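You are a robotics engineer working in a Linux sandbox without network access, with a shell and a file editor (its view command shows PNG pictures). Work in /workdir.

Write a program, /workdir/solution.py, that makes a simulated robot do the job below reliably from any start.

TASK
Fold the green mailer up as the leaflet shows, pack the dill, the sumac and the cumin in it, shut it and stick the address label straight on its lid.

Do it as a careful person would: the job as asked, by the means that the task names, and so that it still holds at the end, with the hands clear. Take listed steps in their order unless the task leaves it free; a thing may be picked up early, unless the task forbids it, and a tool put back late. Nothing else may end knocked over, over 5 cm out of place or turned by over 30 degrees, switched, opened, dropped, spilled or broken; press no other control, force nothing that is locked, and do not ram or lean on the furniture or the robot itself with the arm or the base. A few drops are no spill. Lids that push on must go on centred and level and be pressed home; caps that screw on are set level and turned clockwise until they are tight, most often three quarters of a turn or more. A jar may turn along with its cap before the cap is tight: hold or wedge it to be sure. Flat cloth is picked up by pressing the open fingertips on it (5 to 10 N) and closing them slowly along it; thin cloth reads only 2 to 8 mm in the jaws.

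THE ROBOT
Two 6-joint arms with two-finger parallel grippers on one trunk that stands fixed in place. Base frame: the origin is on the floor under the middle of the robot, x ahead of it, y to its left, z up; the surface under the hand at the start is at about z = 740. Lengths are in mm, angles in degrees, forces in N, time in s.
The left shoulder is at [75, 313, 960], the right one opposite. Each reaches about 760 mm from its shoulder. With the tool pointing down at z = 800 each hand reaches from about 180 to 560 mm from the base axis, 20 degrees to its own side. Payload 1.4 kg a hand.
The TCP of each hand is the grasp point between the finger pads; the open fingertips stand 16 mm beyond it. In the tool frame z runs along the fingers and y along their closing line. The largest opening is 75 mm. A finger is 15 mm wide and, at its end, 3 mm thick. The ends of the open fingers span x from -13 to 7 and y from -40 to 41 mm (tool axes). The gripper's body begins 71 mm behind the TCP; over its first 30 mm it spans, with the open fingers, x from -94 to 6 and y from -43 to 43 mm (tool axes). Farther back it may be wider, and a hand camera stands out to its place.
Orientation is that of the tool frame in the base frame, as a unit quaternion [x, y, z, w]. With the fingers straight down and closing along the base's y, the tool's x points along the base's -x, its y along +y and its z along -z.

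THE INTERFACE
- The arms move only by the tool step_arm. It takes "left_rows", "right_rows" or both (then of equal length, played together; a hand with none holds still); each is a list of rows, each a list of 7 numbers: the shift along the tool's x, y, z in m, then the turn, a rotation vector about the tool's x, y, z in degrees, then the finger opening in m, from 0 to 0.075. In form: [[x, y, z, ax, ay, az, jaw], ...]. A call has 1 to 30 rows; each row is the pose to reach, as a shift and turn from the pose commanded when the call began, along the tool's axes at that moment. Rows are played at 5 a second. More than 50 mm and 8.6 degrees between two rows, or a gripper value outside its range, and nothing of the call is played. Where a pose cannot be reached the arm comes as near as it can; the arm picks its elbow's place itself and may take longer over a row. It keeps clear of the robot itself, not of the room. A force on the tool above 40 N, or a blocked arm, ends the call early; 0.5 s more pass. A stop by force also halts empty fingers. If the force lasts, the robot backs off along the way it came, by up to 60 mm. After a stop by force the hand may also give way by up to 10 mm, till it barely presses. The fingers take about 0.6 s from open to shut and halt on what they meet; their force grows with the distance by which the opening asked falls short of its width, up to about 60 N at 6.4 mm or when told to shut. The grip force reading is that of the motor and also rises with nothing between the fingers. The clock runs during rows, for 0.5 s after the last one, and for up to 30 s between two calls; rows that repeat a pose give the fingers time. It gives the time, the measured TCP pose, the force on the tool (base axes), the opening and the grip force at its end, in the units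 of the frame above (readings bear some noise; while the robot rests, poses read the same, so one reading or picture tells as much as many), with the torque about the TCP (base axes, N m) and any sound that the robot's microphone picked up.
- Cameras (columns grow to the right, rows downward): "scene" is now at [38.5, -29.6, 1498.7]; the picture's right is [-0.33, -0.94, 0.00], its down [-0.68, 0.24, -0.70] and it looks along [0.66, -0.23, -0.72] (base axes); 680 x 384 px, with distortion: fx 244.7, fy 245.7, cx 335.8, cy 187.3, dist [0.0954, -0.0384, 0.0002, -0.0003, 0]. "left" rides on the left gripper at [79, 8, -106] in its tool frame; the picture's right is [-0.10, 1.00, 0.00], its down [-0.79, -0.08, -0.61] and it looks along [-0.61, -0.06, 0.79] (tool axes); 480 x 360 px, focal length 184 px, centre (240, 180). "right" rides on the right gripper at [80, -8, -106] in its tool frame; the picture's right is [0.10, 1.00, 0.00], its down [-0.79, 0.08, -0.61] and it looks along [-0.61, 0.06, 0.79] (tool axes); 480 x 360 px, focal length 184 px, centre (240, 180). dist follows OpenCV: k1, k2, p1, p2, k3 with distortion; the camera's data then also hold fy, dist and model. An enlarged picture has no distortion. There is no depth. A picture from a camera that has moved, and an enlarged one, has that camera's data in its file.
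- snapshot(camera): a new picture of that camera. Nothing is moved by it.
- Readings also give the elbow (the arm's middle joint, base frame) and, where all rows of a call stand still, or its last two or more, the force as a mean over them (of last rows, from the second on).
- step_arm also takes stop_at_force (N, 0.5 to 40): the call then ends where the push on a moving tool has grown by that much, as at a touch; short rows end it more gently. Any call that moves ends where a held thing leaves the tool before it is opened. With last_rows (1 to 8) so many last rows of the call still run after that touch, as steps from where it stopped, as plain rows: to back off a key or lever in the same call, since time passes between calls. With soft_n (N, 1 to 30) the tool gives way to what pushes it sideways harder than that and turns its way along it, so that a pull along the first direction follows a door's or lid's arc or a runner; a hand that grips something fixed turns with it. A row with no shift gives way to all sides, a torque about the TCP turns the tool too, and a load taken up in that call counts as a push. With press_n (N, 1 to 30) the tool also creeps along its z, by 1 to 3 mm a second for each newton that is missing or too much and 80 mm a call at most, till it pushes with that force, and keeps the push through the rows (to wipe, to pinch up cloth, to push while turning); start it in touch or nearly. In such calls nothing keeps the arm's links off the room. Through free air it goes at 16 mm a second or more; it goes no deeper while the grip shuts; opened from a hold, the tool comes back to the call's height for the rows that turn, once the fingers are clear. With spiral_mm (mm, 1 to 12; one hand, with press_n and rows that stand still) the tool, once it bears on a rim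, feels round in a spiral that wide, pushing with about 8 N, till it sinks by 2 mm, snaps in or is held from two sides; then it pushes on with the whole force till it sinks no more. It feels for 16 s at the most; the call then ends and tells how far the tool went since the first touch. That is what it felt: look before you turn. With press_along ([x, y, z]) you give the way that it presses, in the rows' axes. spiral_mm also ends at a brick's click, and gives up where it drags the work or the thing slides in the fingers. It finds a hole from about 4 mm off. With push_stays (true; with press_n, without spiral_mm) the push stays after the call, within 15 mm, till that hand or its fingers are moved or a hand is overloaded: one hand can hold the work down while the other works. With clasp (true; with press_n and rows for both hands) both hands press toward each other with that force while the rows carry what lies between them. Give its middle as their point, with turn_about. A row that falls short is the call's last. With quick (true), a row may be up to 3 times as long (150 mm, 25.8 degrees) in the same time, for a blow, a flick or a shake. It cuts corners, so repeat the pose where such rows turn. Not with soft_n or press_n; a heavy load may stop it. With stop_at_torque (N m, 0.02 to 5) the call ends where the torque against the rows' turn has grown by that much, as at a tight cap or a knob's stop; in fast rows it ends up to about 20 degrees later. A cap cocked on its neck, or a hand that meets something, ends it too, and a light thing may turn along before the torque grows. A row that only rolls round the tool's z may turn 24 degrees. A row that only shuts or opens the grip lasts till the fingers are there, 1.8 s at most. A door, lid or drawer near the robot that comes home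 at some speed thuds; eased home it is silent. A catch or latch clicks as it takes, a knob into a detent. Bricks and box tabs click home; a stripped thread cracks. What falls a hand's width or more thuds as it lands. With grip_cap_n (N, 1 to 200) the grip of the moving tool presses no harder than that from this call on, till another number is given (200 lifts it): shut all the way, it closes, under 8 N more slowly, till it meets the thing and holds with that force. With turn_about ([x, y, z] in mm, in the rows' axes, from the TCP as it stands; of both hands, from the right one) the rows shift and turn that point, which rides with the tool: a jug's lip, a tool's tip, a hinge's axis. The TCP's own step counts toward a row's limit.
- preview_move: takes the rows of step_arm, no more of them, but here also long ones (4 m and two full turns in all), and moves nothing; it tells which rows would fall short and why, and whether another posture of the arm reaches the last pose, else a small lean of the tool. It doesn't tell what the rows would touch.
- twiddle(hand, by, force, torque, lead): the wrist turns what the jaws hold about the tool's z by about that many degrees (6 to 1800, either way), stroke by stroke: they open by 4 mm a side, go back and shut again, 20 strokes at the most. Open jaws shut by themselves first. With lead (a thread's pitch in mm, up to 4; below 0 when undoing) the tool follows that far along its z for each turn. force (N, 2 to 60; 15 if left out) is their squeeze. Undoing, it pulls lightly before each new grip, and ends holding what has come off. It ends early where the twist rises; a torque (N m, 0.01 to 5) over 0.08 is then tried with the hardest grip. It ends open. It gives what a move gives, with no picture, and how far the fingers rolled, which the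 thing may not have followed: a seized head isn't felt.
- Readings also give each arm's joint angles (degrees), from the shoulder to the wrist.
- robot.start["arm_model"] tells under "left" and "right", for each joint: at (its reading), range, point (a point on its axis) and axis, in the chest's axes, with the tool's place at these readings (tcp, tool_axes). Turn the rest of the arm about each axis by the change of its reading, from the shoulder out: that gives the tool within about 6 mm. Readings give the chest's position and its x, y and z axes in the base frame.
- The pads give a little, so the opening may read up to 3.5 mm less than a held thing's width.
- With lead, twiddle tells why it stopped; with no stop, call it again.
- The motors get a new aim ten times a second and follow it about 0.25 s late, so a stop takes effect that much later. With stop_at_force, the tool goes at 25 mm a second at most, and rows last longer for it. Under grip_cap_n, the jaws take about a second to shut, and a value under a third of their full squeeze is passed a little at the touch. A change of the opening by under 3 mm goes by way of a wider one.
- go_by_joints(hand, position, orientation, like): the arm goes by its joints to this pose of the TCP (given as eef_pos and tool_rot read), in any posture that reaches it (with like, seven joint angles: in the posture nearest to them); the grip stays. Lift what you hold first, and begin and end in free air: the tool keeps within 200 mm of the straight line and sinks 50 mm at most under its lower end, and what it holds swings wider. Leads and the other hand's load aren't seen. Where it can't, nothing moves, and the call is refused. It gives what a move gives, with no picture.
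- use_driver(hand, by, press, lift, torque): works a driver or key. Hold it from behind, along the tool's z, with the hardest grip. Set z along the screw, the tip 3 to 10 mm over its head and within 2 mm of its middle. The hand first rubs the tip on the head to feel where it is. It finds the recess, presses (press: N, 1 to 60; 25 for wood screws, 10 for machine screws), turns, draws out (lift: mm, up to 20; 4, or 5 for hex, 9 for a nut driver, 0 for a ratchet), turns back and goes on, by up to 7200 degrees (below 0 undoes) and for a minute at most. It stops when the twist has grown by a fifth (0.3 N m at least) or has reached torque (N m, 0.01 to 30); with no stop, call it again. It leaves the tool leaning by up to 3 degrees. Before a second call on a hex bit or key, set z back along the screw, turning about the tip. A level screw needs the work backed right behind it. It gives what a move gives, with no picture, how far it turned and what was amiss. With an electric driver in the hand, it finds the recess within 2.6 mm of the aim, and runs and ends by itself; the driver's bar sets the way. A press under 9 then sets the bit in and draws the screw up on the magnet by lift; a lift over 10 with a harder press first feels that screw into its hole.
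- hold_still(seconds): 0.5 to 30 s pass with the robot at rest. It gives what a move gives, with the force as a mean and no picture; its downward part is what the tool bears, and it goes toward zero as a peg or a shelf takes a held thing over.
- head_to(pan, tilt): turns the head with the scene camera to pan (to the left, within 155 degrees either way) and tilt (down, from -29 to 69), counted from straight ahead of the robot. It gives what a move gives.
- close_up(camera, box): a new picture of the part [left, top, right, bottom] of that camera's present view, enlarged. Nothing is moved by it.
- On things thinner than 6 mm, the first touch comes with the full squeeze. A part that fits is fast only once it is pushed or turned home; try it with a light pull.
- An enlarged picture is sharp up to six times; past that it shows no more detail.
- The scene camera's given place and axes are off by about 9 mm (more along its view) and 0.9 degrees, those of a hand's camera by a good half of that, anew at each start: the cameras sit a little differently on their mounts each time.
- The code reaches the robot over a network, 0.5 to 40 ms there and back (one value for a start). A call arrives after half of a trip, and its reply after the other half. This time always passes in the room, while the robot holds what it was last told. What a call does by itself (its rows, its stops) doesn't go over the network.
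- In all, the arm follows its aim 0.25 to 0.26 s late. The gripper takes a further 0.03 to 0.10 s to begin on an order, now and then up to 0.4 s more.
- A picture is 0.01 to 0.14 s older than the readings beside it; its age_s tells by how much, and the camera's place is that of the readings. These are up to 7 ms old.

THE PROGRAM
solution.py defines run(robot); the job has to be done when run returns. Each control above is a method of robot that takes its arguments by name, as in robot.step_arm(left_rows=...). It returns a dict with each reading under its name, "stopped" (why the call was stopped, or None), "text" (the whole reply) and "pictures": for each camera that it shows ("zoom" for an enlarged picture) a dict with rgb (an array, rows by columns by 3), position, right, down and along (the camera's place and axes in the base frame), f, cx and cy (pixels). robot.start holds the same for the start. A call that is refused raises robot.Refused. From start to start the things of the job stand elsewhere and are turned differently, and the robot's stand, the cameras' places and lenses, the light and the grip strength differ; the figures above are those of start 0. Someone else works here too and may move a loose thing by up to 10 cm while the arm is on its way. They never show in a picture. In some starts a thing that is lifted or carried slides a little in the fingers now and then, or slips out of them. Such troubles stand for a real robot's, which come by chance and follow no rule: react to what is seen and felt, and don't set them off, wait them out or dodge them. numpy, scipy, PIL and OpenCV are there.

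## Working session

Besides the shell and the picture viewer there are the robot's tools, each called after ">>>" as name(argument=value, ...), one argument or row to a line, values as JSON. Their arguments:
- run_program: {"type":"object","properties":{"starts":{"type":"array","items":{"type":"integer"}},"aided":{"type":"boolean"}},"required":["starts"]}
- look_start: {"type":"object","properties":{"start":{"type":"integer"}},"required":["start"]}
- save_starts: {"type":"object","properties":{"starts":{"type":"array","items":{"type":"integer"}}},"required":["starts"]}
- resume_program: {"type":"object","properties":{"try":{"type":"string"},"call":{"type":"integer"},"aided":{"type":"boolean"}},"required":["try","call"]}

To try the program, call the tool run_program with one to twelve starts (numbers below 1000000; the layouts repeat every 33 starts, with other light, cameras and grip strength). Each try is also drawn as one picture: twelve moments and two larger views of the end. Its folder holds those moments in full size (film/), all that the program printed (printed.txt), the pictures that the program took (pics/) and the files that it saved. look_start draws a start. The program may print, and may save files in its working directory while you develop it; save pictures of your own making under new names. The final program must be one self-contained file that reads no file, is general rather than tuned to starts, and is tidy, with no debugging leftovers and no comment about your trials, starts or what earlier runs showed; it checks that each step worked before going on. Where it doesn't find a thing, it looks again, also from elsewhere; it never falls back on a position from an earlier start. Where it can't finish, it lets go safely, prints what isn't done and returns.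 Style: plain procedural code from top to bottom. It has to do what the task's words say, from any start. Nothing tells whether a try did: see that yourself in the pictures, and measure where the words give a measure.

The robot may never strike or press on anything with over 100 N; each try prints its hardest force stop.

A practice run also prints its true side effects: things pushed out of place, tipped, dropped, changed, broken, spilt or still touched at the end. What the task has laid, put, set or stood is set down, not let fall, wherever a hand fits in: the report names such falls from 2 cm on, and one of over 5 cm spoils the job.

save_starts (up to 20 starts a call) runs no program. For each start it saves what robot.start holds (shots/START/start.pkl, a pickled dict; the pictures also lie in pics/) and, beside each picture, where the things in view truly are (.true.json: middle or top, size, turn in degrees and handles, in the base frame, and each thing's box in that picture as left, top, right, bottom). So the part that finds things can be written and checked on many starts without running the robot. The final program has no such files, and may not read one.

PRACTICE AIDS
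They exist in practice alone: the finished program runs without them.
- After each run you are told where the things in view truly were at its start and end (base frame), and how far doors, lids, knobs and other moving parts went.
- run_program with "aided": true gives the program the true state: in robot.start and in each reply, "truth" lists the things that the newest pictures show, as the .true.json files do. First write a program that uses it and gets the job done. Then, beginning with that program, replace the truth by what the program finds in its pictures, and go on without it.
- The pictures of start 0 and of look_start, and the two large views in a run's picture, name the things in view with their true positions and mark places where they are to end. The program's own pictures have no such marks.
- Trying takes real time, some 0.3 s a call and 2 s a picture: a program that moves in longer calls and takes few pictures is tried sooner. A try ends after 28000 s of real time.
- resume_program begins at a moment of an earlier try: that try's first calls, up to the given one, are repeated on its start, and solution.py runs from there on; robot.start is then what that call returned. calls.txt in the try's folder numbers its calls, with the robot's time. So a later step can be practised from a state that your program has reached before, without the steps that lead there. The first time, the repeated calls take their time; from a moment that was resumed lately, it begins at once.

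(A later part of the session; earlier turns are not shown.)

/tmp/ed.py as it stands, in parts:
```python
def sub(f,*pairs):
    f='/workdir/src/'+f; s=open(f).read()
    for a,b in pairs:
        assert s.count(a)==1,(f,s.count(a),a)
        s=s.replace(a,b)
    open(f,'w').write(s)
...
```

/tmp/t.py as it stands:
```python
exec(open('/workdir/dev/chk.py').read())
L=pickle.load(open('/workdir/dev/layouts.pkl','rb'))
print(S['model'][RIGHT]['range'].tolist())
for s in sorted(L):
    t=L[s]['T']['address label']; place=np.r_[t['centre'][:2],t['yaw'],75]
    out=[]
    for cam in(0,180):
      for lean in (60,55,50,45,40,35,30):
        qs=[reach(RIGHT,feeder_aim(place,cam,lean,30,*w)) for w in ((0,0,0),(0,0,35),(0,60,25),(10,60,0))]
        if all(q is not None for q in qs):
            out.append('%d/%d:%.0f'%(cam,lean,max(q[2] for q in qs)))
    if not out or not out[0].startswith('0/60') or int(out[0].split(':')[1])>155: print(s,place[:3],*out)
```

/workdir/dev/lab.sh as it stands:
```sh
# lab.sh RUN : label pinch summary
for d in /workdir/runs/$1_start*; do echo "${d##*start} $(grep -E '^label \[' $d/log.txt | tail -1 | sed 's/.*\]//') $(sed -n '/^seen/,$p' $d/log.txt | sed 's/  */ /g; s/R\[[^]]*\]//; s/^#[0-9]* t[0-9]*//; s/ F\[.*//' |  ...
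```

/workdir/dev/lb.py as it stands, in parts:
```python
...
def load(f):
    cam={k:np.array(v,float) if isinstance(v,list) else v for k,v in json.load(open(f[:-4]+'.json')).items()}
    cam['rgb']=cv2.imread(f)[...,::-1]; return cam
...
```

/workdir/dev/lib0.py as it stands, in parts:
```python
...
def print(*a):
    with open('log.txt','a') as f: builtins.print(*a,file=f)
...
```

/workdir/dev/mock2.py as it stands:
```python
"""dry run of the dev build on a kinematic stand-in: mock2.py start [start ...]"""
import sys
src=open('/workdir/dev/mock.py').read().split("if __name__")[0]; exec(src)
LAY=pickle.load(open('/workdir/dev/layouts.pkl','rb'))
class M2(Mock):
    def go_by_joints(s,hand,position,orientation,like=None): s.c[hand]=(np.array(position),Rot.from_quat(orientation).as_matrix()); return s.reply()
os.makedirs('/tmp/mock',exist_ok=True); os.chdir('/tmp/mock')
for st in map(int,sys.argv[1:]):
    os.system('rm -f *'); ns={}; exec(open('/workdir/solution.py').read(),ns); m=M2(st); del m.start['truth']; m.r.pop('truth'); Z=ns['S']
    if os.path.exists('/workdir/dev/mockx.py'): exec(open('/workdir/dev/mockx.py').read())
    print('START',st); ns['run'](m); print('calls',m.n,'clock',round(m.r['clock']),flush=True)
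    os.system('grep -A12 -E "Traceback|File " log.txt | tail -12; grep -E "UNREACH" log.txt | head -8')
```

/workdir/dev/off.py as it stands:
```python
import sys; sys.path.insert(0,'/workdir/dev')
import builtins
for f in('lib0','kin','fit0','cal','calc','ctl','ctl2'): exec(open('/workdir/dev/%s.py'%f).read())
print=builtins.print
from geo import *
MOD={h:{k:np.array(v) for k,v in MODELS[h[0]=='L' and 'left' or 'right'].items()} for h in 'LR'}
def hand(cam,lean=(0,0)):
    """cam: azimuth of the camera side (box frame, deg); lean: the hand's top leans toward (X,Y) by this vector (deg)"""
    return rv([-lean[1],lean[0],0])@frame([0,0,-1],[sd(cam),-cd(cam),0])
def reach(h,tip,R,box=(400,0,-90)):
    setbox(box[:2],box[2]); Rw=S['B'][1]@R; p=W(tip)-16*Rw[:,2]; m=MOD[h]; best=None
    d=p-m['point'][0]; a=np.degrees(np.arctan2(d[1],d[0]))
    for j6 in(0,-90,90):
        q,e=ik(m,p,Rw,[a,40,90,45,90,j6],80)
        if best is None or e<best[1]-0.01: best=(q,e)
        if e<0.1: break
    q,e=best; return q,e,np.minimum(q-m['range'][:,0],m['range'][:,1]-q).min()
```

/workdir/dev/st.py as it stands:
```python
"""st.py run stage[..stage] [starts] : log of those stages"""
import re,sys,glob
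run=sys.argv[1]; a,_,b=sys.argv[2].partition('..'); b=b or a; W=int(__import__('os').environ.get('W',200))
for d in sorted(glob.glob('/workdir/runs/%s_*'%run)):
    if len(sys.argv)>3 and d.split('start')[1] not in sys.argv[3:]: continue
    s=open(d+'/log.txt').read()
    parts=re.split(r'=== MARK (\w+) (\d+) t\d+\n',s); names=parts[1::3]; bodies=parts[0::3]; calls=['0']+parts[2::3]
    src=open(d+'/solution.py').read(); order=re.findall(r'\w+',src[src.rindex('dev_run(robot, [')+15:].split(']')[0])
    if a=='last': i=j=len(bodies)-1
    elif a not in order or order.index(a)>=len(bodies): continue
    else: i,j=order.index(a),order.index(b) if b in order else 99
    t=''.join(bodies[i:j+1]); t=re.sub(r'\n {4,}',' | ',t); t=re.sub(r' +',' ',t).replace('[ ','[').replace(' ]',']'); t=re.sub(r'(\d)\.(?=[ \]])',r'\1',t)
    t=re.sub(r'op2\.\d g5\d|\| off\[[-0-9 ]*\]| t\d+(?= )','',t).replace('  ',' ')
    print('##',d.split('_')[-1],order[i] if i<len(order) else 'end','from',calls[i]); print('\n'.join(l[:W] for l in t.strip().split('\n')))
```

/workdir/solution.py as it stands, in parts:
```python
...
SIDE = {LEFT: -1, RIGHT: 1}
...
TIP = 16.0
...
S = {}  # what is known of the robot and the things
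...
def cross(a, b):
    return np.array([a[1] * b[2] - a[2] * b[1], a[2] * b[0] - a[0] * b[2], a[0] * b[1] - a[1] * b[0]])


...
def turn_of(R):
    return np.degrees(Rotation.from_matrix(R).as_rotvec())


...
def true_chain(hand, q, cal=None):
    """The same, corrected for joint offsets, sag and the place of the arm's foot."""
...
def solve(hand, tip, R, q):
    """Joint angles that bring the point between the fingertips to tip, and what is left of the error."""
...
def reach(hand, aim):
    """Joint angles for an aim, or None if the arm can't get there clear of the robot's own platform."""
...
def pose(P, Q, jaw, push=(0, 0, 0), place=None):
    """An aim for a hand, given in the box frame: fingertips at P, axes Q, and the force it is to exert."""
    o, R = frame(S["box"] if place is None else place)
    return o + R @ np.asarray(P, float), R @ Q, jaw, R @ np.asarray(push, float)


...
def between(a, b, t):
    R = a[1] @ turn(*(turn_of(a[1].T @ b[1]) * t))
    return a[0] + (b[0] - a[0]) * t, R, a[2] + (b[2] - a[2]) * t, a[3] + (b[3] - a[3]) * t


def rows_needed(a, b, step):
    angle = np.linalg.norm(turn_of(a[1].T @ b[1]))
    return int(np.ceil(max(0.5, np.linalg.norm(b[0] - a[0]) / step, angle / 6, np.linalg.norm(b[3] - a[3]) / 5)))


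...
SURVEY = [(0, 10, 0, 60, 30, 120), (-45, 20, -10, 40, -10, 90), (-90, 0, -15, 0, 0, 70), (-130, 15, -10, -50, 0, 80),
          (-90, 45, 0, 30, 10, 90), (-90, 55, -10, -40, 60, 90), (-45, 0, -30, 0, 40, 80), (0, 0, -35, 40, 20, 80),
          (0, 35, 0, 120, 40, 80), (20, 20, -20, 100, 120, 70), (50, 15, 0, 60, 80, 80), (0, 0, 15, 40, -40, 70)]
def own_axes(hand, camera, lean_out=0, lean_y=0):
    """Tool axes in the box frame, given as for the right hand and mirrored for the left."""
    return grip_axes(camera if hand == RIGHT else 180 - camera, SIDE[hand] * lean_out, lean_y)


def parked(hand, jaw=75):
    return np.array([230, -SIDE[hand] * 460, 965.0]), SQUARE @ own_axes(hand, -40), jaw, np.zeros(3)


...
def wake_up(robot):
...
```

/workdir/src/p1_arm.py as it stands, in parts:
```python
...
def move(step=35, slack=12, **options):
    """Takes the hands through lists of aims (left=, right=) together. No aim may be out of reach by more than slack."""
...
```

```bash
cd /workdir; cat src/p4_ready.py; cat src/p1_arm.py
```

```text
# ---------------------------------------------------------------- getting ready

SQUARE = turn(0, 0, -90)
SURVEY = [(0, 10, 0, 60, 30, 120), (-45, 20, -10, 40, -10, 90), (-90, 0, -15, 0, 0, 70), (-130, 15, -10, -50, 0, 80),
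          (-90, 45, 0, 30, 10, 90), (-90, 55, -10, -40, 60, 90), (-45, 0, -30, 0, 40, 80), (0, 0, -35, 40, 20, 80),
          (0, 35, 0, 120, 40, 80), (20, 20, -20, 100, 120, 70), (50, 15, 0, 60, 80, 80), (0, 0, 15, 40, -40, 70)]


def own_axes(hand, camera, lean_out=0, lean_y=0):
    """Tool axes in the box frame, given as for the right hand and mirrored for the left."""
    return grip_axes(camera if hand == RIGHT else 180 - camera, SIDE[hand] * lean_out, lean_y)


def parked(hand, jaw=75):
    return np.array([230, -SIDE[hand] * 460, 965.0]), SQUARE @ own_axes(hand, -40), jaw, np.zeros(3)


def aside(hand, jaw=75):
    """Another place to wait, which frees the head's view of what the parked hand hides."""
    return (np.array([290, -SIDE[hand] * 130, 1000.0]), *parked(hand, jaw)[1:])


def is_parked(hand):
    return np.linalg.norm(S["aim"][hand][0] - parked(hand)[0]) < 10


def wake_up(robot):
    start = robot.start
    S.clear()
    S.update(robot=robot, reply=start, clicks=0, carrying=False, box=np.array([400, 0, -90.0]), fold=dict.fromkeys(NAMES, 0),
             rolled=set(), locked=set(), packed=set(), adrift=set(), label="feeder",
             model={}, cal={}, mount={}, sent={}, aim={}, q={}, lead={}, bias={})
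    for hand in HANDS:
        S["model"][hand] = arm_model(start, hand)
        S["cal"][hand] = USUAL
        (p, R), cam = reading(hand), start["pictures"][hand]
        S["mount"][hand] = R.T @ (cam["position"] - p), R.T @ axes_of(cam)
        take_over(hand, 75)


def find_flat_blank():
    """Finds the flat blank, turning the head if need be. Gives an enlarged picture of it."""
    S["head"] = np.zeros(6)
    for pan, tilt in ((0, 62), (0, 54), (20, 58), (-20, 58)):
        S["reply"] = ask("head_to", pan=pan, tilt=tilt)
        wait(0.5)
        cam = scene_view()
        place, share = search_blank(cam)
        if share > 0.4:
            S["box"] = fit_blank(cam, place, (8, 4, 3))[0]
            zoom = scene_zoom(to_world([0, 60, 0]), 200)
            S["box"] = fit_blank(zoom, S["box"], (20, 10, 5, 3))[0]
            return zoom
    raise Trouble("the flat mailer was not found")


def survey():
    """Finds the blank, sets the head's camera right by the blank's known size, and finds the other things."""
    travel(left=[parked(LEFT)], right=[parked(RIGHT)])
    for hand in HANDS:
        settle(hand)
    zoom = find_flat_blank()
    S["head"] = fit_camera(zoom, S["box"], (6, 4, 3))[0]
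    S["edge"] = find_table_edge(shifted(S["wide"], S["head"]), S["box"])[0]
    note_frame()
    note_colours(shifted(zoom, S["head"]))
    find_board()
    S["feeder"] = find_label()
    travel(left=[parked(LEFT)], right=[parked(RIGHT)])


def calibration_shot(hand, shots):
    cam, raw = hand_view(hand)
    x, agree = fit_camera(cam, S["box"], (40, 25, 12, 6, 3, 3) if len(shots) < 4 else (18, 10, 5, 3))
    if agree > 60:
        shots.append((raw, joints(hand), shifted(cam, x)))
        fit_arm(hand, shots)


def calibrate_arms():
    """Each hand looks at the blank from many sides, which shows where its readings are off."""
    middle = np.array([np.clip(S["box"][0], 385, 430), np.clip(S["box"][1], -60, 60), -90])
    for hand in HANDS:
        S["cal"][hand], shots = USUAL, []
        for camera, lean_out, lean_y, x, y, z in SURVEY:
            aim = pose([SIDE[hand] * x, y, z], own_axes(hand, camera, lean_out, lean_y), 75, place=middle)
            if solve(hand, aim[0], aim[1], S["q"][hand])[1] < 1:
                move(step=45, **{hand: [aim, aim]})
                calibration_shot(hand, shots)
        approach(**{hand: [parked(hand)]})
        if len(shots) < 6:
            raise Trouble(f"the {hand} hand's camera did not see the mailer")
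        misfit = fit_arm(hand, shots, fingertips(hand, shots))
        log(hand, len(misfit), misfit.mean(), misfit.max(), S["cal"][hand][12:15])
        if np.median(misfit) > 4.5:
            raise Trouble(f"the {hand} hand's pictures disagree")
"""Folds the green mailer, packs the three tins, shuts it and labels it.

Lengths are in mm, angles in degrees, forces in N. The box frame has its origin under the middle of
the mailer's base, X along the front wall to the robot's right, Y toward the lid and Z up.
"""
import re
from contextlib import suppress

import cv2
import numpy as np
from scipy.optimize import least_squares
from scipy.spatial.transform import Rotation

LEFT, RIGHT = HANDS = ("left", "right")
SIDE = {LEFT: -1, RIGHT: 1}
TABLE = 740.0
UP = np.array([0.0, 0.0, 1.0])
JOINTS = [0, 1, 3, 4, 5, 6]
TIP = 16.0
PLATFORM = np.array([160.0, 880.0])  # front and top of what the arms stand on
GIVE = np.array([0.16, 0.16, 0.16, 4.7, 4.7, 4.7])  # degrees a joint yields for each N m
STICK = np.array([0.1, 0.25, 0.14, 1.3, 0.6, 0.5])  # degrees a moving joint trails by friction
USUAL = np.r_[np.zeros(18), 0.4, 0, 0]  # an arm's calibration before it is measured
S = {}  # what is known of the robot and the things


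class Trouble(Exception):
    """A step of the job did not work."""


# ---------------------------------------------------------------- geometry

def other(hand):
    return LEFT if hand == RIGHT else RIGHT


def sin(a):
    return np.sin(np.radians(a))


def cos(a):
    return np.cos(np.radians(a))


def unit(v):
    return np.asarray(v, float) / np.linalg.norm(v)


def cross(a, b):
    return np.array([a[1] * b[2] - a[2] * b[1], a[2] * b[0] - a[0] * b[2], a[0] * b[1] - a[1] * b[0]])


def turn(x, y, z):
    """The rotation matrix of a rotation vector."""
    return cv2.Rodrigues(np.radians([x, y, z]))[0]


def turn_of(R):
    return np.degrees(Rotation.from_matrix(R).as_rotvec())


def frame(place):
    """Origin and axes of a thing that lies on the table at (x, y, yaw)."""
    return np.array([place[0], place[1], TABLE]), turn(0, 0, place[2])


def to_world(P, place=None):
    o, R = frame(S["box"] if place is None else place)
    return o + np.asarray(P, float) @ R.T


def to_box(P, place=None):
    o, R = frame(S["box"] if place is None else place)
    return (np.asarray(P, float) - o) @ R


# ---------------------------------------------------------------- the arms

def ask(tool, **arguments):
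    """Calls the robot, and counts the clicks that it hears."""
    reply = getattr(S["robot"], tool)(**arguments)
    S["clicks"] += reply.get("text", "").count("click")
    return reply


def arm_model(start, hand):
    m = start["arm_model"][hand]
    C, o = np.array(start["chest axes"], float).T, np.array(start["chest position"], float)
    axes = Rotation.from_matrix(C @ np.array(m["tool_axes"]).T).as_matrix()
    return dict(at=np.array(m["at"])[JOINTS], range=np.array(m["range"])[JOINTS],
                point=np.array(m["point"])[JOINTS] @ C.T + o,
                axis=np.array([unit(a) for a in np.array(m["axis"])[JOINTS]]) @ C.T,
                tcp=C @ np.array(m["tcp"]) + o, axes=axes)


def chain(hand, q):
    """TCP, tool axes, joint points and joint axes as the motors tell them."""
    m = S["model"][hand]
    R, t, points, axes = np.eye(3), np.zeros(3), [], []
    for p, a, angle in zip(m["point"], m["axis"], q - m["at"]):
        points.append(R @ p + t)
        axes.append(R @ a)
        Q = turn(*(a * angle))
        t, R = t + R @ (p - Q @ p), R @ Q
    return R @ m["tcp"] + t, R @ m["axes"], np.array(points), np.array(axes)


def true_chain(hand, q, cal=None):
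    """The same, corrected for joint offsets, sag and the place of the arm's foot."""
    cal = S["cal"][hand] if cal is None else cal
    p, R, points, axes = chain(hand, q)
    masses = np.array([(points[2] + points[3]) / 2, (points[3] + points[4]) / 2, points[5], p + R @ [-38, 0, -95]])
    weights = np.array([0.98, 0.47, 0.4, 0.7]) * 9.81e-3
    q = q + cal[:6]
    for k, usual in enumerate((4.8, 0.3, 0.0)):
        lever = weights[k:] @ (masses[k:] - points[k + 2])
        q[k + 2] += cal[18 + k] * (lever[0] * axes[k + 2][1] - lever[1] * axes[k + 2][0] - usual)
    p, R, points, axes = chain(hand, q)
    G, foot = turn(*cal[9:12]), points[0]
    return foot + G @ (p - foot) + cal[6:9], G @ R, (points - foot) @ G.T + foot + cal[6:9], axes @ G.T


def solve(hand, tip, R, q):
    """Joint angles that bring the point between the fingertips to tip, and what is left of the error."""
    low, high = S["model"][hand]["range"].T + [[2], [-2]]
    low[2] = 15
    for _ in range(50):
        p, Q, points, axes = true_chain(hand, q)
        p = p + TIP * Q[:, 2]
        error = np.r_[tip - p, 150 * np.radians(turn_of(R @ Q.T))]
        if np.linalg.norm(error) < 0.1:
            break
        J = np.vstack([np.cross(axes, p - points).T, 150 * axes.T])
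        d = np.degrees(np.linalg.solve(J.T @ J + 25 * np.eye(6), J.T @ error))
        q = np.clip(q + d * min(1, 15 / (np.abs(d).max() + 1e-9)), low, high)
    return q, np.linalg.norm(error)


def reach(hand, aim):
    """Joint angles for an aim, or None if the arm can't get there clear of the robot's own platform."""
    d = aim[0] - S["model"][hand]["point"][0]
    for roll in (0, -80, 80):
        q, miss = solve(hand, aim[0], aim[1], np.array([np.degrees(np.arctan2(d[1], d[0])), 40, 90, 45, 90, roll]))
        p, R, points, axes = true_chain(hand, q)
        motor = points[4] + 80 * axes[4] * np.sign((points[5] - points[4]) @ axes[4])
        parts = np.vstack([points[3:], motor, p + R @ [88, 0, -118]])
        if miss < 1 and (np.linalg.norm(np.maximum(parts[:, ::2] - PLATFORM, 0), axis=1) > [62, 62, 62, 42, 36]).all():
            return q
    return None


def joints(hand):
    return np.array(S["reply"][hand + "_joint angles"], float)[JOINTS]


def reading(hand):
    reply = S["reply"]
    return np.array(reply[hand + "_eef_pos"], float), Rotation.from_quat(reply[hand + "_tool_rot"]).as_matrix()


def where(hand):
    """The point between the fingertips and the tool axes, as they truly are."""
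    q = joints(hand)
    p, R = true_chain(hand, q)[:2]
    return p + TIP * R[:, 2] + reading(hand)[0] - chain(hand, q)[0], R


def opening(hand):
    return S["reply"][hand + "_opening"]


def take_over(hand, jaw):
    """Goes on from the measured pose, as the robot does after a stop."""
    S["sent"][hand] = reading(hand)
    S["aim"][hand] = (*where(hand), jaw, np.zeros(3))
    S["q"][hand] = joints(hand)
    S["lead"][hand] = np.zeros(6)
    S["bias"][hand] = np.zeros(3)


def grip_axes(camera, lean_x=0, lean_y=0):
    """Tool axes in the box frame: the camera's side lies at that azimuth, the hand's top leans toward X and Y."""
    x = np.array([cos(camera), sin(camera), 0])
    return turn(-lean_y, lean_x, 0) @ np.column_stack([x, cross(-UP, x), -UP])


def pose(P, Q, jaw, push=(0, 0, 0), place=None):
    """An aim for a hand, given in the box frame: fingertips at P, axes Q, and the force it is to exert."""
    o, R = frame(S["box"] if place is None else place)
    return o + R @ np.asarray(P, float), R @ Q, jaw, R @ np.asarray(push, float)


def shifted_aim(aim, shift):
    """An aim shifted along the box axes."""
    return (aim[0] + frame(S["box"])[1] @ np.asarray(shift, float), *aim[1:])


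def changed(hand, shift=(0, 0, 0), jaw=None, push=None):
    """The hand's present aim, shifted or with another opening or push."""
    tip, R, old_jaw, old_push = shifted_aim(S["aim"][hand], shift)
    return tip, R, old_jaw if jaw is None else jaw, old_push if push is None else frame(S["box"])[1] @ np.asarray(push, float)


def raised(aim, height):
    return (aim[0] + height * UP, *aim[1:])


def between(a, b, t):
    R = a[1] @ turn(*(turn_of(a[1].T @ b[1]) * t))
    return a[0] + (b[0] - a[0]) * t, R, a[2] + (b[2] - a[2]) * t, a[3] + (b[3] - a[3]) * t


def rows_needed(a, b, step):
    angle = np.linalg.norm(turn_of(a[1].T @ b[1]))
    return int(np.ceil(max(0.5, np.linalg.norm(b[0] - a[0]) / step, angle / 6, np.linalg.norm(b[3] - a[3]) / 5)))


def command(hand, aim, slack=12):
    """The pose to send so that the soft, sticky arm comes to this aim."""
    tip, R, _, push = aim
    q, miss = solve(hand, tip + S["bias"][hand], R, S["q"][hand])
    note_miss(hand, tip, q, miss)
    if miss > slack:
        raise Trouble(f"a pose is out of the {hand} arm's reach")
    _, _, points, axes = true_chain(hand, q)
    S["lead"][hand] = np.clip(S["lead"][hand] + np.clip(2 * (q - S["q"][hand]), -1.2, 1.2), -STICK, STICK)
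    S["q"][hand] = q
    return chain(hand, q + S["lead"][hand] + GIVE * (np.cross(axes, tip - points) @ push) / 1000)[:2]


def send(plan, hands, options):
    """Sends the first rows of a plan in one call. Gives the rows that are left."""
    first, sent = plan[0], S["sent"]
    n = 1 + int(max(max(np.linalg.norm(first[hand][0] - sent[hand][0]) / 49,
                        np.linalg.norm(turn_of(sent[hand][1].T @ first[hand][1])) / 8.5) for hand in hands))
    plan = [{hand: between((*sent[hand], first[hand][2], 0), first[hand], (i + 1) / n) for hand in hands}
            for i in range(n)] + plan[1:]
    call = {}
    for hand in hands:
        p0, R0 = sent[hand]
        call[hand + "_rows"] = [[*(R0.T @ (p - p0) / 1000), *turn_of(R0.T @ R), float(np.clip(jaw, 0, 75)) / 1000]
                                for p, R, jaw, _ in (row[hand] for row in plan[:30])]
    holding = [hand for hand in HANDS if S["aim"][hand][2] == 0 and opening(hand) > 1.2]
    reply = S["reply"] = ask("step_arm", **call, **options)
    sent.update({hand: plan[:30][-1][hand][:2] for hand in hands})
    note_reply(reply)
    short = max(map(float, re.findall(r"short by ([\d.]+) mm", reply["text"])), default=0)
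    if reply["stopped"] or short:
        S["adrift"].update(hands)
    if not reply["stopped"] and short < 13:
        return plan[30:]
    slipped = re.search(r"row (\d+).*held thing left", reply["stopped"] or "")
    for hand in hands:
        sent[hand] = reading(hand)
    if slipped and not S["carrying"] and all(opening(hand) > 1.2 for hand in holding):
        return plan[int(slipped[1]):] or plan[-1:]
    for hand in hands:
        take_over(hand, plan[:30][-1][hand][2])
    raise Trouble(reply["stopped"] or "an arm fell short of its aim")


def move(step=35, slack=12, **options):
    """Takes the hands through lists of aims (left=, right=) together. No aim may be out of reach by more than slack."""
    paths = {hand: options.pop(hand) for hand in HANDS if hand in options}
    now, plan = {hand: S["aim"][hand] for hand in paths}, []
    last = {hand: (*S["sent"][hand], now[hand][2], 0) for hand in paths}
    for k in range(max(len(path) for path in paths.values())):
        goal = {hand: path[min(k, len(path) - 1)] for hand, path in paths.items()}
        n = max(rows_needed(now[hand], goal[hand], step) for hand in paths)
        for i in range(n):
            aims = {hand: between(now[hand], goal[hand], (i + 1) / n) for hand in paths}
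            row = {hand: (*command(hand, aim, slack), aim[2], 0) for hand, aim in aims.items()}
            parts = 1 + int(max(max(np.linalg.norm(row[hand][0] - last[hand][0]) / 49,
                                    np.linalg.norm(turn_of(last[hand][1].T @ row[hand][1])) / 8.5) for hand in paths))
            plan += [{hand: between(last[hand], row[hand], (j + 1) / parts) for hand in paths} for j in range(parts)]
            last = row
        now = goal
    for hand in paths:
        jaw = S["aim"][hand][2]
        for row in plan[:-1]:
            jaw = row[hand][2] if abs(row[hand][2] - jaw) > 3.1 else jaw
            row[hand] = (*row[hand][:2], jaw, 0)
    while plan:
        plan = send(plan, list(paths), options)
    S["aim"].update(now)


def trim(hand, within=1.2):
    """Corrects what a hand in free air is still off its aim."""
    for _ in range(3):
        error = S["aim"][hand][0] - where(hand)[0]
        if np.abs(error).max() < within:
            break
        S["bias"][hand] = np.clip(S["bias"][hand] + 0.8 * error, -12, 12)
        move(**{hand: [S["aim"][hand]]})


def settle(hand):
    """Sends the arm by its joints to its aim, so that the commanded pose is known exactly, as it isn't after a stop."""
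    p, R = command(hand, S["aim"][hand], 150)
    S["reply"] = ask("go_by_joints", hand=hand, position=p.tolist(), orientation=Rotation.from_matrix(R).as_quat().tolist(),
                     like=list(S["reply"][hand + "_joint angles"]))
    S["sent"][hand] = p, R
    S["adrift"].discard(hand)


def travel(slack=40, **paths):
    """A move through free air."""
    for hand in paths:
        S["bias"][hand] = np.zeros(3)
        if hand in S["adrift"] and S["aim"][hand][0][2] > TABLE + 80:
            with suppress(S["robot"].Refused):
                settle(hand)
    move(step=45, slack=slack, **paths)


def swing(hand, aim):
    """A wide move through free air, along a straight line in the joints' angles that doesn't dip."""
    start, goal, path = S["q"][hand], reach(hand, aim), []
    if goal is None:
        raise Trouble(f"a pose is out of the {hand} arm's reach")
    for t in np.linspace(0, 1, 9)[1:-1]:
        p, R = true_chain(hand, start + (goal - start) * t)[:2]
        tip, straight = p + TIP * R[:, 2], between(S["aim"][hand], aim, t)
        path.append((np.r_[tip[:2], max(tip[2], straight[0][2])], R, *straight[2:]))
    travel(slack=150, **{hand: path + [aim]})


def wait(seconds):
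    S["reply"] = ask("hold_still", seconds=seconds)
```

```bash
cd /workdir; cat dev/mk.sh; ls dev; sed -n 1,200p dev/mock.py 2>/dev/null | head -150; ls shots | tr '\n' ' '
```

```text
#!/bin/bash
# mk.sh tag starts... : filtered dry run
t=$1; shift
sed "s#/tmp/mock'#/tmp/mock$t'#g" /workdir/dev/mock2.py > /tmp/mock2$t.py
python3 /tmp/mock2$t.py "$@" 2>&1 | grep -v -E "^  --|wrist wrist|put_label_on card|lower_lid card|press_label card|_wing card|^The mailer is" | cut -c1-150 | uniq > /tmp/m$t.txt
a1.py
a2.py
a3.py
a4.py
b.sh
build.py
cal.py
calc.py
cases.pkl
chk.py
clk.py
clr.py
ctl.py
ctl2.py
e1.py
e10.py
e11.py
e12.py
e13.py
e2.py
e3.py
e4.py
e5.py
e6.py
e7.py
e8.py
e9.py
ed.py
final.py
fit0.py
geo.py
index.py
kin.py
l.sh
lab.sh
last.sh
layouts.pkl
lb.py
lib0.py
lk.py
mk.sh
mock.py
mock2.py
mockx.py
mont.py
off.py
pic.py
show.py
st.py
t1.py
tins.py
tl.py
tm.py
vis.py
viz.py
"""dry run of ../solution.py on a kinematic stand-in"""
import sys,pickle,json,runpy,os,copy
exec(open('/workdir/dev/off.py').read())
def segd(a,b,c,d):
    t=np.linspace(0,1,12)[:,None]; P=a+t*(b-a); e=d-c; s=np.clip((P-c)@e/(e@e+1e-9),0,1)[:,None]
    return np.linalg.norm(P-c-s*e,axis=1).min()
def caps(m,q):
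    P,Q,p,ax=fk(m,q); w=P+Q@[-44,0,-110]
    return [('upper',p[1],p[2],40),('fore',p[2],p[3],38),('wrist',p[3],p[4],70),('yawm',p[4]-ax[4]*30,p[4]+ax[4]*80*np.sign((p[5]-p[4])@ax[4]),35),('roll',p[5],w,34),('camc',P+Q@[-20,0,-125],P+Q@[88,0,-118],24),('bodyc',P+Q@[-70,0,-90],P+Q@[-20,0,-90],40)]
def armgap(ml,ql,mr,qr):
    return min((segd(a[1],a[2],b[1],b[2])-a[3]-b[3],a[0],b[0]) for a in caps(ml,ql) for b in caps(mr,qr))
def bodygap(m,q):
    out=[]
    for n,a,b,r in caps(m,q)[1:]:
        P=a+np.linspace(0,1,8)[:,None]*(b-a); out.append((np.linalg.norm(np.maximum(np.c_[P[:,0]-160,np.abs(P[:,1])-440,P[:,2]-880],0),axis=1).min()-r,n))
    return min(out)
class Mock:
    class Refused(Exception): pass
    def __init__(s,st):
        s.start=pickle.load(open('/workdir/shots/%d/start.pkl'%st,'rb')); t=json.load(open('/workdir/shots/%d/pics/000_scene.true.json'%st))
        s.start['truth']=t; s.r={k:v for k,v in s.start.items() if k!='pictures'}; s.n=0
        s.m={h:arm_model(s.start,h) for h in HANDS}; s.q={h:np.array(s.start[h+'_joint angles'])[JI] for h in HANDS}
        s.c={h:(np.array(s.start[h+'_eef_pos']),Rot.from_quat(s.start[h+'_tool_rot']).as_matrix()) for h in HANDS}; s.j={h:75 for h in HANDS}
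    def reply(s): return dict(copy.deepcopy(s.r),text='',stopped=None)
    def head_to(s,**k): return s.reply()
    def hold_still(s,seconds): s.r['clock']+=seconds; return s.reply()
    def snapshot(s,camera): return dict(pictures={camera:s.start['pictures'][camera]})
    def close_up(s,camera,box): return dict(pictures={'zoom':s.start['pictures'][camera]})
    def step_arm(s,left_rows=None,right_rows=None,**k):
        s.n+=1; rows={h:r for h,r in zip(HANDS,(left_rows,right_rows)) if r}; c0=dict(s.c); warn={}
        def w(key,v,txt):
            if key not in warn or v<warn[key][0]: warn[key]=(v,txt)
        n=len(list(rows.values())[0]); assert n<=30
        for i in range(n):
            for h,r in rows.items():
                p,R=c0[h]; r=r[i]; p,R=p+R@np.array(r[:3])*1000,R@rv(r[3:6]); assert 0<=r[6]<=0.075,r
                qk=3 if k.get("quick") else 1; assert np.linalg.norm(p-s.c[h][0])<=50*qk and np.linalg.norm(rvec(R.T@s.c[h][1]))<=8.6*qk,('row too long',s.n,i)
                s.c[h]=(p,R); s.j[h]=r[6]*1000; s.q[h],e=ik(s.m[h],p,R,s.q[h])
                if e>1: w(h+'ik',-e,'%s ik %.1f q %s'%(h,e,s.q[h]))
                D=getattr(s,'free',None) and h in s.free and s.card(h,p,R,s.j[h])
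                if D: w(h+'c',D[0],'card %s row %d/%d'%(D,i,n))
                o=s.obst(h,p,R,s.j[h],s.q[h])
                if o[0]<10: w(h+'o',o[0],'OBST %.0f %s %s row %d/%d'%(*o,i,n))
                g=bodygap(s.m[h],s.q[h])
                if g[0]<(-8 if g[1]=='wrist' else 10): w(h+'b',g[0],'%s body %.0f %s row %d'%(h,*g,i))
            g=armgap(s.m['left'],s.q['left'],s.m['right'],s.q['right'])
            if g[0]<(-15 if g[1]==g[2]=='wrist' else 5): w('a',g[0],'arms %.0f %s %s row %d'%(*g,i))
            D=[d for d in dists(None,{h[0].upper():(s.c[h][0]+16*s.c[h][1][:,2]-[0,0,740],s.c[h][1],s.j[h]) for h in HANDS},12) if not(d[2]=='table' and d[1][1:4] in('tip','fin'))]
            if D: w('h',D[0][0],'hands %s row %d'%(D[0],i))
        for v in warn.values(): print('call',s.n,s.cur,v[1])
        for h in rows:
            q=s.q[h]; s.r[h+'_eef_pos']=s.c[h][0].tolist(); s.r[h+'_tool_rot']=Rot.from_matrix(s.c[h][1]).as_quat().tolist(); s.r[h+'_joint angles']=[q[0],q[1],0,*q[2:]]; s.r[h+'_opening']=s.j[h]
        s.r['clock']+=n*.2+.5
        return s.reply()
if __name__=='__main__':
    os.makedirs('/tmp/mock',exist_ok=True); os.chdir('/tmp/mock'); os.system('rm -f *')
    m=Mock(int(sys.argv[1])); runpy.run_path('/workdir/solution.py')['run'](m); print('calls',m.n,'clock',round(m.r['clock']))
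    os.system('grep UNREACH log.txt | head -5')
0 1 10 11 12 13 14 15 16 17 18 19 2 20 21 22 23 24 25 26 27 28 29 3 30 31 32 4 5 6 7 8 9 
```

>>> save_starts(
  starts=[275],
)

```text
shots/275: start.pkl, pics/000_scene.true.json, pics/000_right.true.json, pics/000_left.true.json
```

```bash
cd /workdir; cat dev/mock2.py; cat src/p8_run.py; cat src/aids.py | head -60
```

```text
"""dry run of the dev build on a kinematic stand-in: mock2.py start [start ...]"""
import sys
src=open('/workdir/dev/mock.py').read().split("if __name__")[0]; exec(src)
LAY=pickle.load(open('/workdir/dev/layouts.pkl','rb'))
class M2(Mock):
    def go_by_joints(s,hand,position,orientation,like=None): s.c[hand]=(np.array(position),Rot.from_quat(orientation).as_matrix()); return s.reply()
os.makedirs('/tmp/mock',exist_ok=True); os.chdir('/tmp/mock')
for st in map(int,sys.argv[1:]):
    os.system('rm -f *'); ns={}; exec(open('/workdir/solution.py').read(),ns); m=M2(st); del m.start['truth']; m.r.pop('truth'); Z=ns['S']
    if os.path.exists('/workdir/dev/mockx.py'): exec(open('/workdir/dev/mockx.py').read())
    print('START',st); ns['run'](m); print('calls',m.n,'clock',round(m.r['clock']),flush=True)
    os.system('grep -A12 -E "Traceback|File " log.txt | tail -12; grep -E "UNREACH" log.txt | head -8')


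# ---------------------------------------------------------------- the job

# Each step, how often it may be tried, the creases that it bends, and what it is called.
STEPS = [(survey, 2, (), "finding the things"),
         (calibrate_arms, 3, (), "calibrating the arms"),
         (raise_lid, 4, (), "raising the back wall"),
         (move_back, 3, (), "moving the mailer off the table's edge"),
         (raise_front, 3, (), "raising the front wall"),
         (crease_front, 3, (), "creasing the front wall"),
         (crease_back, 3, (), "creasing the back wall"),
         (left_ears, 3, ("left front ear", "left back ear"), "folding the left ears in"),
         (right_ears, 3, ("right front ear", "right back ear"), "folding the right ears in"),
         (left_side, 5, ("left outer", "left top", "left inner"), "rolling the left side in"),
         (right_side, 4, ("right outer", "right top", "right inner"), "rolling the right side in"),
         (pack, 8, (), "packing the tins"),
         (fold_tuck, 4, ("tuck",), "bending the tuck flap"),
         (right_wing, 4, ("right wing",), "bending the right wing"),
         (left_wing, 4, ("left wing",), "bending the left wing"),
         (lower_lid, 3, ("tuck",), "lowering the lid"),
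         (shut, 4, ("tuck",), "shutting the lid"),
         (put_label_on, 5, (), "putting the label on"),
         (press_label, 2, (), "pressing the label down")]


def clear_hands(keep_label):
    """Lets go, draws each hand back along its fingers and parks it."""
    S["carrying"] = False
    for hand in HANDS:
        S["q"][hand] = joints(hand)
        jaw = 0 if keep_label and hand == RIGHT else min(opening(hand) + 22, 75)
        if not is_parked(hand):
            tip, R = where(hand)
            home = unit((parked(hand)[0] - tip) * [1, 1, 0])
            ways = (tip, tip, tip - 45 * R[:, 2] + 25 * UP, tip - 55 * R[:, 2] + 70 * home + 85 * UP)
            move(step=20, slack=150, grip_cap_n=200, **{hand: [(P, R, jaw, np.zeros(3)) for P in ways[:2 if tip[2] > TABLE + 200 else 4]]})
            swing(hand, parked(hand, jaw))
        settle(hand)


def attempt(step, tries, creases):
    """Does a step. Where that fails, it clears the hands, looks how the mailer stands and tries again."""
    before = {name: S["fold"][name] for name in ("base", "front", "back", "lid", *creases)}
    for k in range(tries):
        try:
            if k:
                clear_hands(S["label"] == "hand")
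            if k and step is not survey:
                locate(before)
            step()
            return True
        except (Trouble, S["robot"].Refused, ValueError, cv2.error) as trouble:
            note_trouble(step, trouble)
            print(f"Trouble in {step.__name__}: {trouble}.")
    return False


def run(robot):
    wake_up(robot)
    for k, (step, tries, creases, _) in enumerate(STEPS):
        if not attempt(step, tries, creases):
            for _ in range(2):
                try:
                    clear_hands(False)
                except (Trouble, robot.Refused) as trouble:
                    print(f"Trouble in letting go: {trouble}.")
            print("Not done: " + ", ".join(words for *_, words in STEPS[k:]) + ".")
            return
        mark(step.__name__)
    print("The mailer is folded, packed, shut and labelled.")


# ---------------------------------------------------------------- practice aids (not in the final program)
import pickle, base64, zlib, builtins, time as _time
np.set_printoptions(precision=1, suppress=True, linewidth=220)
DEV = dict(calls=0, truth={}, t0=_time.process_time())


def wrap(a):
    return (a + 180) % 360 - 180


def force(hand):
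    return np.array(S["reply"][hand + "_wrist_force"], float)


def log(*a):
    with open('log.txt', 'a') as f:
        builtins.print(*[round(float(x), 1) if isinstance(x, (float, np.floating)) else x for x in a], file=f)


class Counted:
    def __init__(self, robot):
        self.r = robot; self.start = robot.start; self.Refused = robot.Refused
        self.keep(robot.start)

    def keep(self, reply):
        t = reply.get('truth')
        if t:
            t = t['things'] if isinstance(t, dict) else t
            DEV['fresh'] = {x['name'] for x in t}
            DEV['truth'].update({x['name']: x for x in t})

    def __getattr__(self, name):
        def call(**k):
            try:
                reply = getattr(self.r, name)(**k)
            except self.Refused as e:
                log('REFUSED', name, str(e)[:200]); raise
            DEV['calls'] += 1
            self.keep(reply)
            for line in reply.get('text', '').split('\n'):
                if name in ('step_arm', 'hold_still') and line and not line.startswith(('clock', 'left_', 'right_', 'chest', 'head', 'left joints', 'right joints', 'stops so far', 'truth')):
                    log('  #%d TEXT' % DEV['calls'], line[:200])
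            return reply
        return call


def note_miss(hand, tip, q, miss):
    if miss > 12 or miss > 1.5 and DEV.get('lastmiss') != DEV['calls']:
        DEV['lastmiss'] = DEV['calls']
        log('UNREACH', hand, to_box(tip), q, miss)


def note_reply(reply):
    if reply['stopped']:
        log('  #%d STOPPED' % DEV['calls'], reply['stopped'])


def short(name):
```

```bash
cd /workdir; cat > /tmp/t_solve.py <<'EOF'
import pickle, runpy, os, numpy as np
os.makedirs('/tmp/ts',exist_ok=True); os.chdir('/tmp/ts')
G=runpy.run_path('/workdir/solution.py'); G=G['run'].__globals__
globals().update({k:v for k,v in G.items() if not k.startswith('__')})
np.set_printoptions(precision=1,suppress=True)
class R: start=pickle.load(open('/workdir/shots/275/start.pkl','rb'))
wake_up(R)
print(S['model']['left']['range'])
def solve2(hand, tip, R, q):
    low, high = S["model"][hand]["range"].T + [[2], [-2]]
    low[2] = 15
    best = q, np.inf
    for _ in range(50):
        p, Q, points, axes = true_chain(hand, q)
        p = p + TIP * Q[:, 2]
        error = np.r_[tip - p, 150 * np.radians(turn_of(R @ Q.T))]
        best = min(best, (q, np.linalg.norm(error)), key=lambda b: b[1])
        if best[1] < 0.1:
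            break
        J = np.vstack([np.cross(axes, p - points).T, 150 * axes.T])
        d = np.degrees(np.linalg.solve(J.T @ J + 25 * np.eye(6), J.T @ error))
        q = np.clip(q + d * min(1, 15 / (np.abs(d).max() + 1e-9)), low, high)
    return best
middle=np.array([430,-60,-90.]); hand='left'
q=reach(hand,parked(hand)); last=parked(hand); q2=q
for camera, lean_out, lean_y, x, y, z in SURVEY:
    aim = pose([SIDE[hand] * x, y, z], own_axes(hand, camera, lean_out, lean_y), 75, place=middle)
    qq,e=solve(hand,aim[0],aim[1],q); print('pose',camera,qq,round(e,1))
    if e<1:
        n=rows_needed(last,aim,45)
        for i in range(n):
            a=between(last,aim,(i+1)/n); q,e=solve(hand,a[0],a[1],q); q2,e2=solve2(hand,a[0],a[1],q2)
            if e>1 or e2>1: print('   ',q,round(e,1),q2,round(e2,1))
        last=aim
EOF
python3 /tmp/t_solve.py
```

```text
[[-148.  173.]
 [ -88.  118.]
 [   2.  175.]
 [ -88.   88.]
 [   2.  178.]
 [-118.  118.]]
pose 0 [ 37.9  59.9  37.2  76.5  82.1 -51.6] 0.1
pose -45 [38.6 40.8 80.2 38.2 80.8 -4.7] 0.0
pose -90 [ 44.6  59.7  49.1  60.1 100.5  43.6] 0.0
pose -130 [42.  53.6 62.3 46.3 85.6 82.7] 0.0
pose -90 [25.4 47.3 82.7 26.6 50.3 33.9] 0.0
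pose -90 [29.1 55.3 76.   5.3 50.2 45.4] 0.0
pose -45 [ 48.5  58.8  52.4  47.5 112.   -0.6] 0.0
pose 0 [ 51.9  44.9  84.5  27.  116.8 -43.7] 0.0
pose 0 [ 22.7  40.5  85.2  39.   58.1 -62.9] 0.0
pose 20 [ 30.1  46.1  80.4  25.8  83.  -78.2] 0.1
pose 50 [  34.    56.6   53.5   61.1   77.6 -105.1] 0.0
pose 0 [ 44.   83.   15.   86.   79.7 -46.9] 57.6
```

```bash
cd /workdir; python3 - <<'EOF'
exec(open('dev/ed.py').read())
sub('p1_arm.py',('''    low[2] = 15
    for _ in range(50):
        p, Q, points, axes = true_chain(hand, q)
        p = p + TIP * Q[:, 2]
        error = np.r_[tip - p, 150 * np.radians(turn_of(R @ Q.T))]
        if np.linalg.norm(error) < 0.1:
            break
''','''    low[2] = 15
    best, miss = q, np.inf
    for _ in range(50):
        p, Q, points, axes = true_chain(hand, q)
        p = p + TIP * Q[:, 2]
        error = np.r_[tip - p, 150 * np.radians(turn_of(R @ Q.T))]
        if np.linalg.norm(error) < miss:
            best, miss = q, np.linalg.norm(error)
        if miss < 0.1:
            break
'''),('''    return q, np.linalg.norm(error)
''','''    return best, miss
'''))
sub('p4_ready.py',('move(step=45, **{hand: [aim, aim]})','move(step=45, slack=40, **{hand: [aim, aim]})'))
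EOF
grep -n "solve(" src/p*.py; sh dev/lab.sh 075 | cut -c1-220 | tail -40
```

```text
src/p1_arm.py:123:def solve(hand, tip, R, q):
src/p1_arm.py:137:        d = np.degrees(np.linalg.solve(J.T @ J + 25 * np.eye(6), J.T @ error))
src/p1_arm.py:146:        q, miss = solve(hand, aim[0], aim[1], np.array([np.degrees(np.arctan2(d[1], d[0])), 40, 90, 45, 90, roll]))
src/p1_arm.py:224:    q, miss = solve(hand, tip + S["bias"][hand], R, S["q"][hand])
src/p3_box.py:185:            change = np.linalg.solve(J.T * weight @ J + np.diag(spread ** -2.0), J.T @ (weight * offset) + (guess - x) / spread ** 2)
src/p4_ready.py:89:            if solve(hand, aim[0], aim[1], S["q"][hand])[1] < 1:
265  0 60 seen [ 470.7 -295.9 -125.4 79.1]|seen [ 476.3 -299.7 -126.1 76.2] 0.9| deep  e[-1 1 1]| raised  e[-1 1 0]|in hand [-0.3 0.5 0.2 -3.2] 0.8|
266  0 60 seen [ 436.6 -244.7 -95.1 86.2]|seen [ 446.9 -244. -95.6 79.3] 1.0| deep  e[-1 0 0]| raised  e[-1 0 0]|in hand [-6.1 -3.6 1.1 -4.9] 0.7|
268  180 55 seen [ 383.2 -406.2 -78.9 80.8]|seen [ 388.7 -405.8 -78.8 76.8] 1.0| deep  e[0 1 0]| raised  e[-1 1 0]|in hand [-0.6 -1.5 -0.4 -2.3] 0.8|
269  0 60 seen [ 563.8 -314. -110.8 79.4]|seen [ 567.1 -316.6 -111.6 76.7] 1.0| deep  e[0 1 1]| raised  e[-1 0 0]|in hand [-2.4 -2.3 -0.4 -3.5] 0.8|
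270  0 55 seen [ 356.9 -296.4 -116.4 76.6]|seen [ 360.3 -298.3 -116.9 74.7] 1.0| deep  e[0 0 0]| raised  e[-1 1 -1]|in hand [-2.9 -1. 1.1 -3.8] 0.8|
273  0 60 seen [ 533.6 -388.3 -68.8 78.7]|seen [ 535.9 -384.5 -68.8 76.6] 0.9| deep  e[1 2 1]| raised  e[0 0 0]|in hand [ 2.2 0. -1. -2.8] 0.9|
274  0 60 seen [ 495.5 -204. -95.3 79.7]|seen [ 500.9 -204.4 -95.7 77.3] 1.0| deep  e[0 1 1]| raised  e[0 0 0]|in hand [-5.2 -0. 0.7 -3.4] 0.8|
275  
276  0 60 seen [ 441.3 -207.5 -82.1 81.9]|seen [ 446.7 -206.1 -82.7 78.4] 0.9| deep  e[-1 1 2]| raised  e[0 1 0]|in hand [-3.5 -1.9 -0.4 -3.7] 0.8|
277  180 60 seen [ 615.2 -387.7 -55.5 79.3]|seen [ 620.5 -384.6 -55.4 77. ] 1.0| deep  e[1 2 1]| raised  e[1 -1 0]|in hand [ 0.2 -1.2 -0.6 -2.6] 0.8|
278  0 60 seen [ 533. -413.5 -110.4 81.6]|seen [ 536.3 -415.1 -111.2 78.1] 1.0| deep  e[0 2 0]| raised  e[1 -1 -1]|in hand [-2.6 -0.9 -0.6 -3.8] 0.9|
282  180 60 seen [ 446.9 -418.8 -54.5 80. ]|seen [ 452.8 -415.9 -54.5 77.5] 1.0| deep  e[0 1 -1]| raised  e[0 0 -1]|in hand [-1. -2.3 -0.9 -3.2] 0.8|
```

```bash
cd /workdir; W=220 python3 dev/st.py 075 left_wing 276 | tail -30; W=220 python3 dev/st.py 075 put_label_on..press_label 266 | tail -30
```

```text
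## start276 left_wing from 439
look#447 62/32 | look#449 63/32 box[396 143 -92] | look#451 64/33 | look#453 62/33
TROUBLE #454 left_wing the mailer was not found
UNREACH left [-170.3 -74.4 225.2] [-10.2 10 94 86 63.4 -107.6] 9.2
UNREACH left [-181 -80.6 236.7] [-12.4 9.7 91.6 86 63.8 -110.1] 28.9
UNREACH left [-191.7 -86.7 248.2] [-14.7 9.5 88.6 86 64.2 -112.6] 50.6
UNREACH left [-206.5 -74.4 247] [-15.4 9 89.6 86 65.8 -110.5] 22.6 | look#470 94/35
#470 hold R[27 -48 31] e[3 0 -2] F[4 -2 8] | look#472 170/4 box[401 23 -90]
#476 behind L[-115 86 98] e[-1 -1 0] F[0 2 -1] op40.7 g0 R[30 -47 33] e[1 1 0] F[-2 1 5] 
#477 bend 16 3.0 [0 0 0] L[-115 50 98] e[-1 -6 -4] F[-1 5 -2] op40.3 g0 R[31 -48 33] e[2 0 0] F[-1 -1 8] 
#479 bend 26 2.5 [0 0 0] L[-115 42 97] e[-2 -1 -3] F[-1 7 -2] op40.3 g0 R[31 -49 32] e[2 -1 -1] F[-1 1 7] 
#481 bend 38 2.6 [0 0 0] L[-112 35 98] e[-2 0 -3] F[-1 4 -2] op40.3 g0 R[31 -50 32] e[2 -1 -1] F[-2 0 6] r[1 0 2] 
#483 bend 54 2.6 [0 0 0] L[-106 27 99] e[-1 -4 -2] F[-3 6 -2] op40.6 g0 R[31 -50 32] e[3 -1 -1] F[-1 0 7] r[1 0 2] 
#485 bend 70 2.5 [0 0 0] L[-97 25 97] e[-1 -5 -2] F[-2 1 1] op40.7 g0 R[32 -49 32] e[3 -1 -1] F[-1 0 5] 
#487 wing L[-84 31 97] e[0 -6 0] F[-2 2 2] op40.6 g0 R[29 -46 32] e[3 -1 -1] F[0 0 5] 
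#489 wing L[-70 32 93] e[0 -4 0] F[-2 0 2] op30.8 g0 R[29 -46 32] e[3 -1 -1] F[-1 0 6] 
#491 wing L[-56 37 92] e[-1 -3 -1] F[-1 -4 1] op19.6 g0 R[29 -46 32] e[3 -1 -1] F[-1 1 7] | look#499 203/5 lid=-4 left wing=87 box[398 20 -88]
#499 let L[-180 -15 115] e[0 0 0] F[0 2 -1] op39.8 g0 R[107 -49 114] e[3 -1 1] F[-2 4 -1] op39.6 g0
## start266 put_label_on from 499
label [440 -243 -96 75] 1.00 
label [439.7 -243.3 -95.7 75] 0 60
seen [436.6 -244.7 -95.1 86.2]
seen [446.9 -244 -95.6 79.3] 1.0
#510 deep R[259 29 80] e[-1 0 0] F[-1 0 2] r[2 0 -1] op34.9 g0
#516 raised R[257 22 84] e[-1 0 0] F[0 0 3] r[3 0 -1] op5.0 g0
#518 pinched R[258 22 86] e[0 0 2] F[0 -1 0] r[3 0 -1]
#520 peeled R[258 29 141] e[-2 -3 -3] F[1 1 -1] r[2 0 0]
in hand [-6.1 -3.6 1.1 -4.9] 0.7
grip (0, 45, array([7.2, 3.6, -1.1]))
#531 laid R[26 -14 63] e[1 2 0] F[0 -2 2] r[3 0 0]
#534 pinned L[20 21 57] e[1 1 -2] F[-1 1 10] R[26 -14 62] e[1 2 0] F[1 1 1] r[3 0 -1]
#537 drawn L[20 21 57] e[1 1 -2] F[0 1 9] R[28 -42 61] e[4 -1 -4] F[-4 2 -2] op6.4 g0
#548 rubbed L[21 -22 68] e[2 7 2] F[0 1 -2] R[460 -190 226] e[-7 -9 1] F[1 0 0] op75.1 g0
#551 rubbed L[4 33 67] e[2 0 1] F[0 0 -2] R[460 -190 226] e[-8 -9 1] F[0 0 1] op75.1 g0
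#554 rubbed L[38 -21 67] e[2 8 1] F[0 0 -3] R[460 -190 226] e[-8 -9 1] F[0 0 1] op75.1 g0
final [26.9 6.4 0] -1.2 0.8
{}
```

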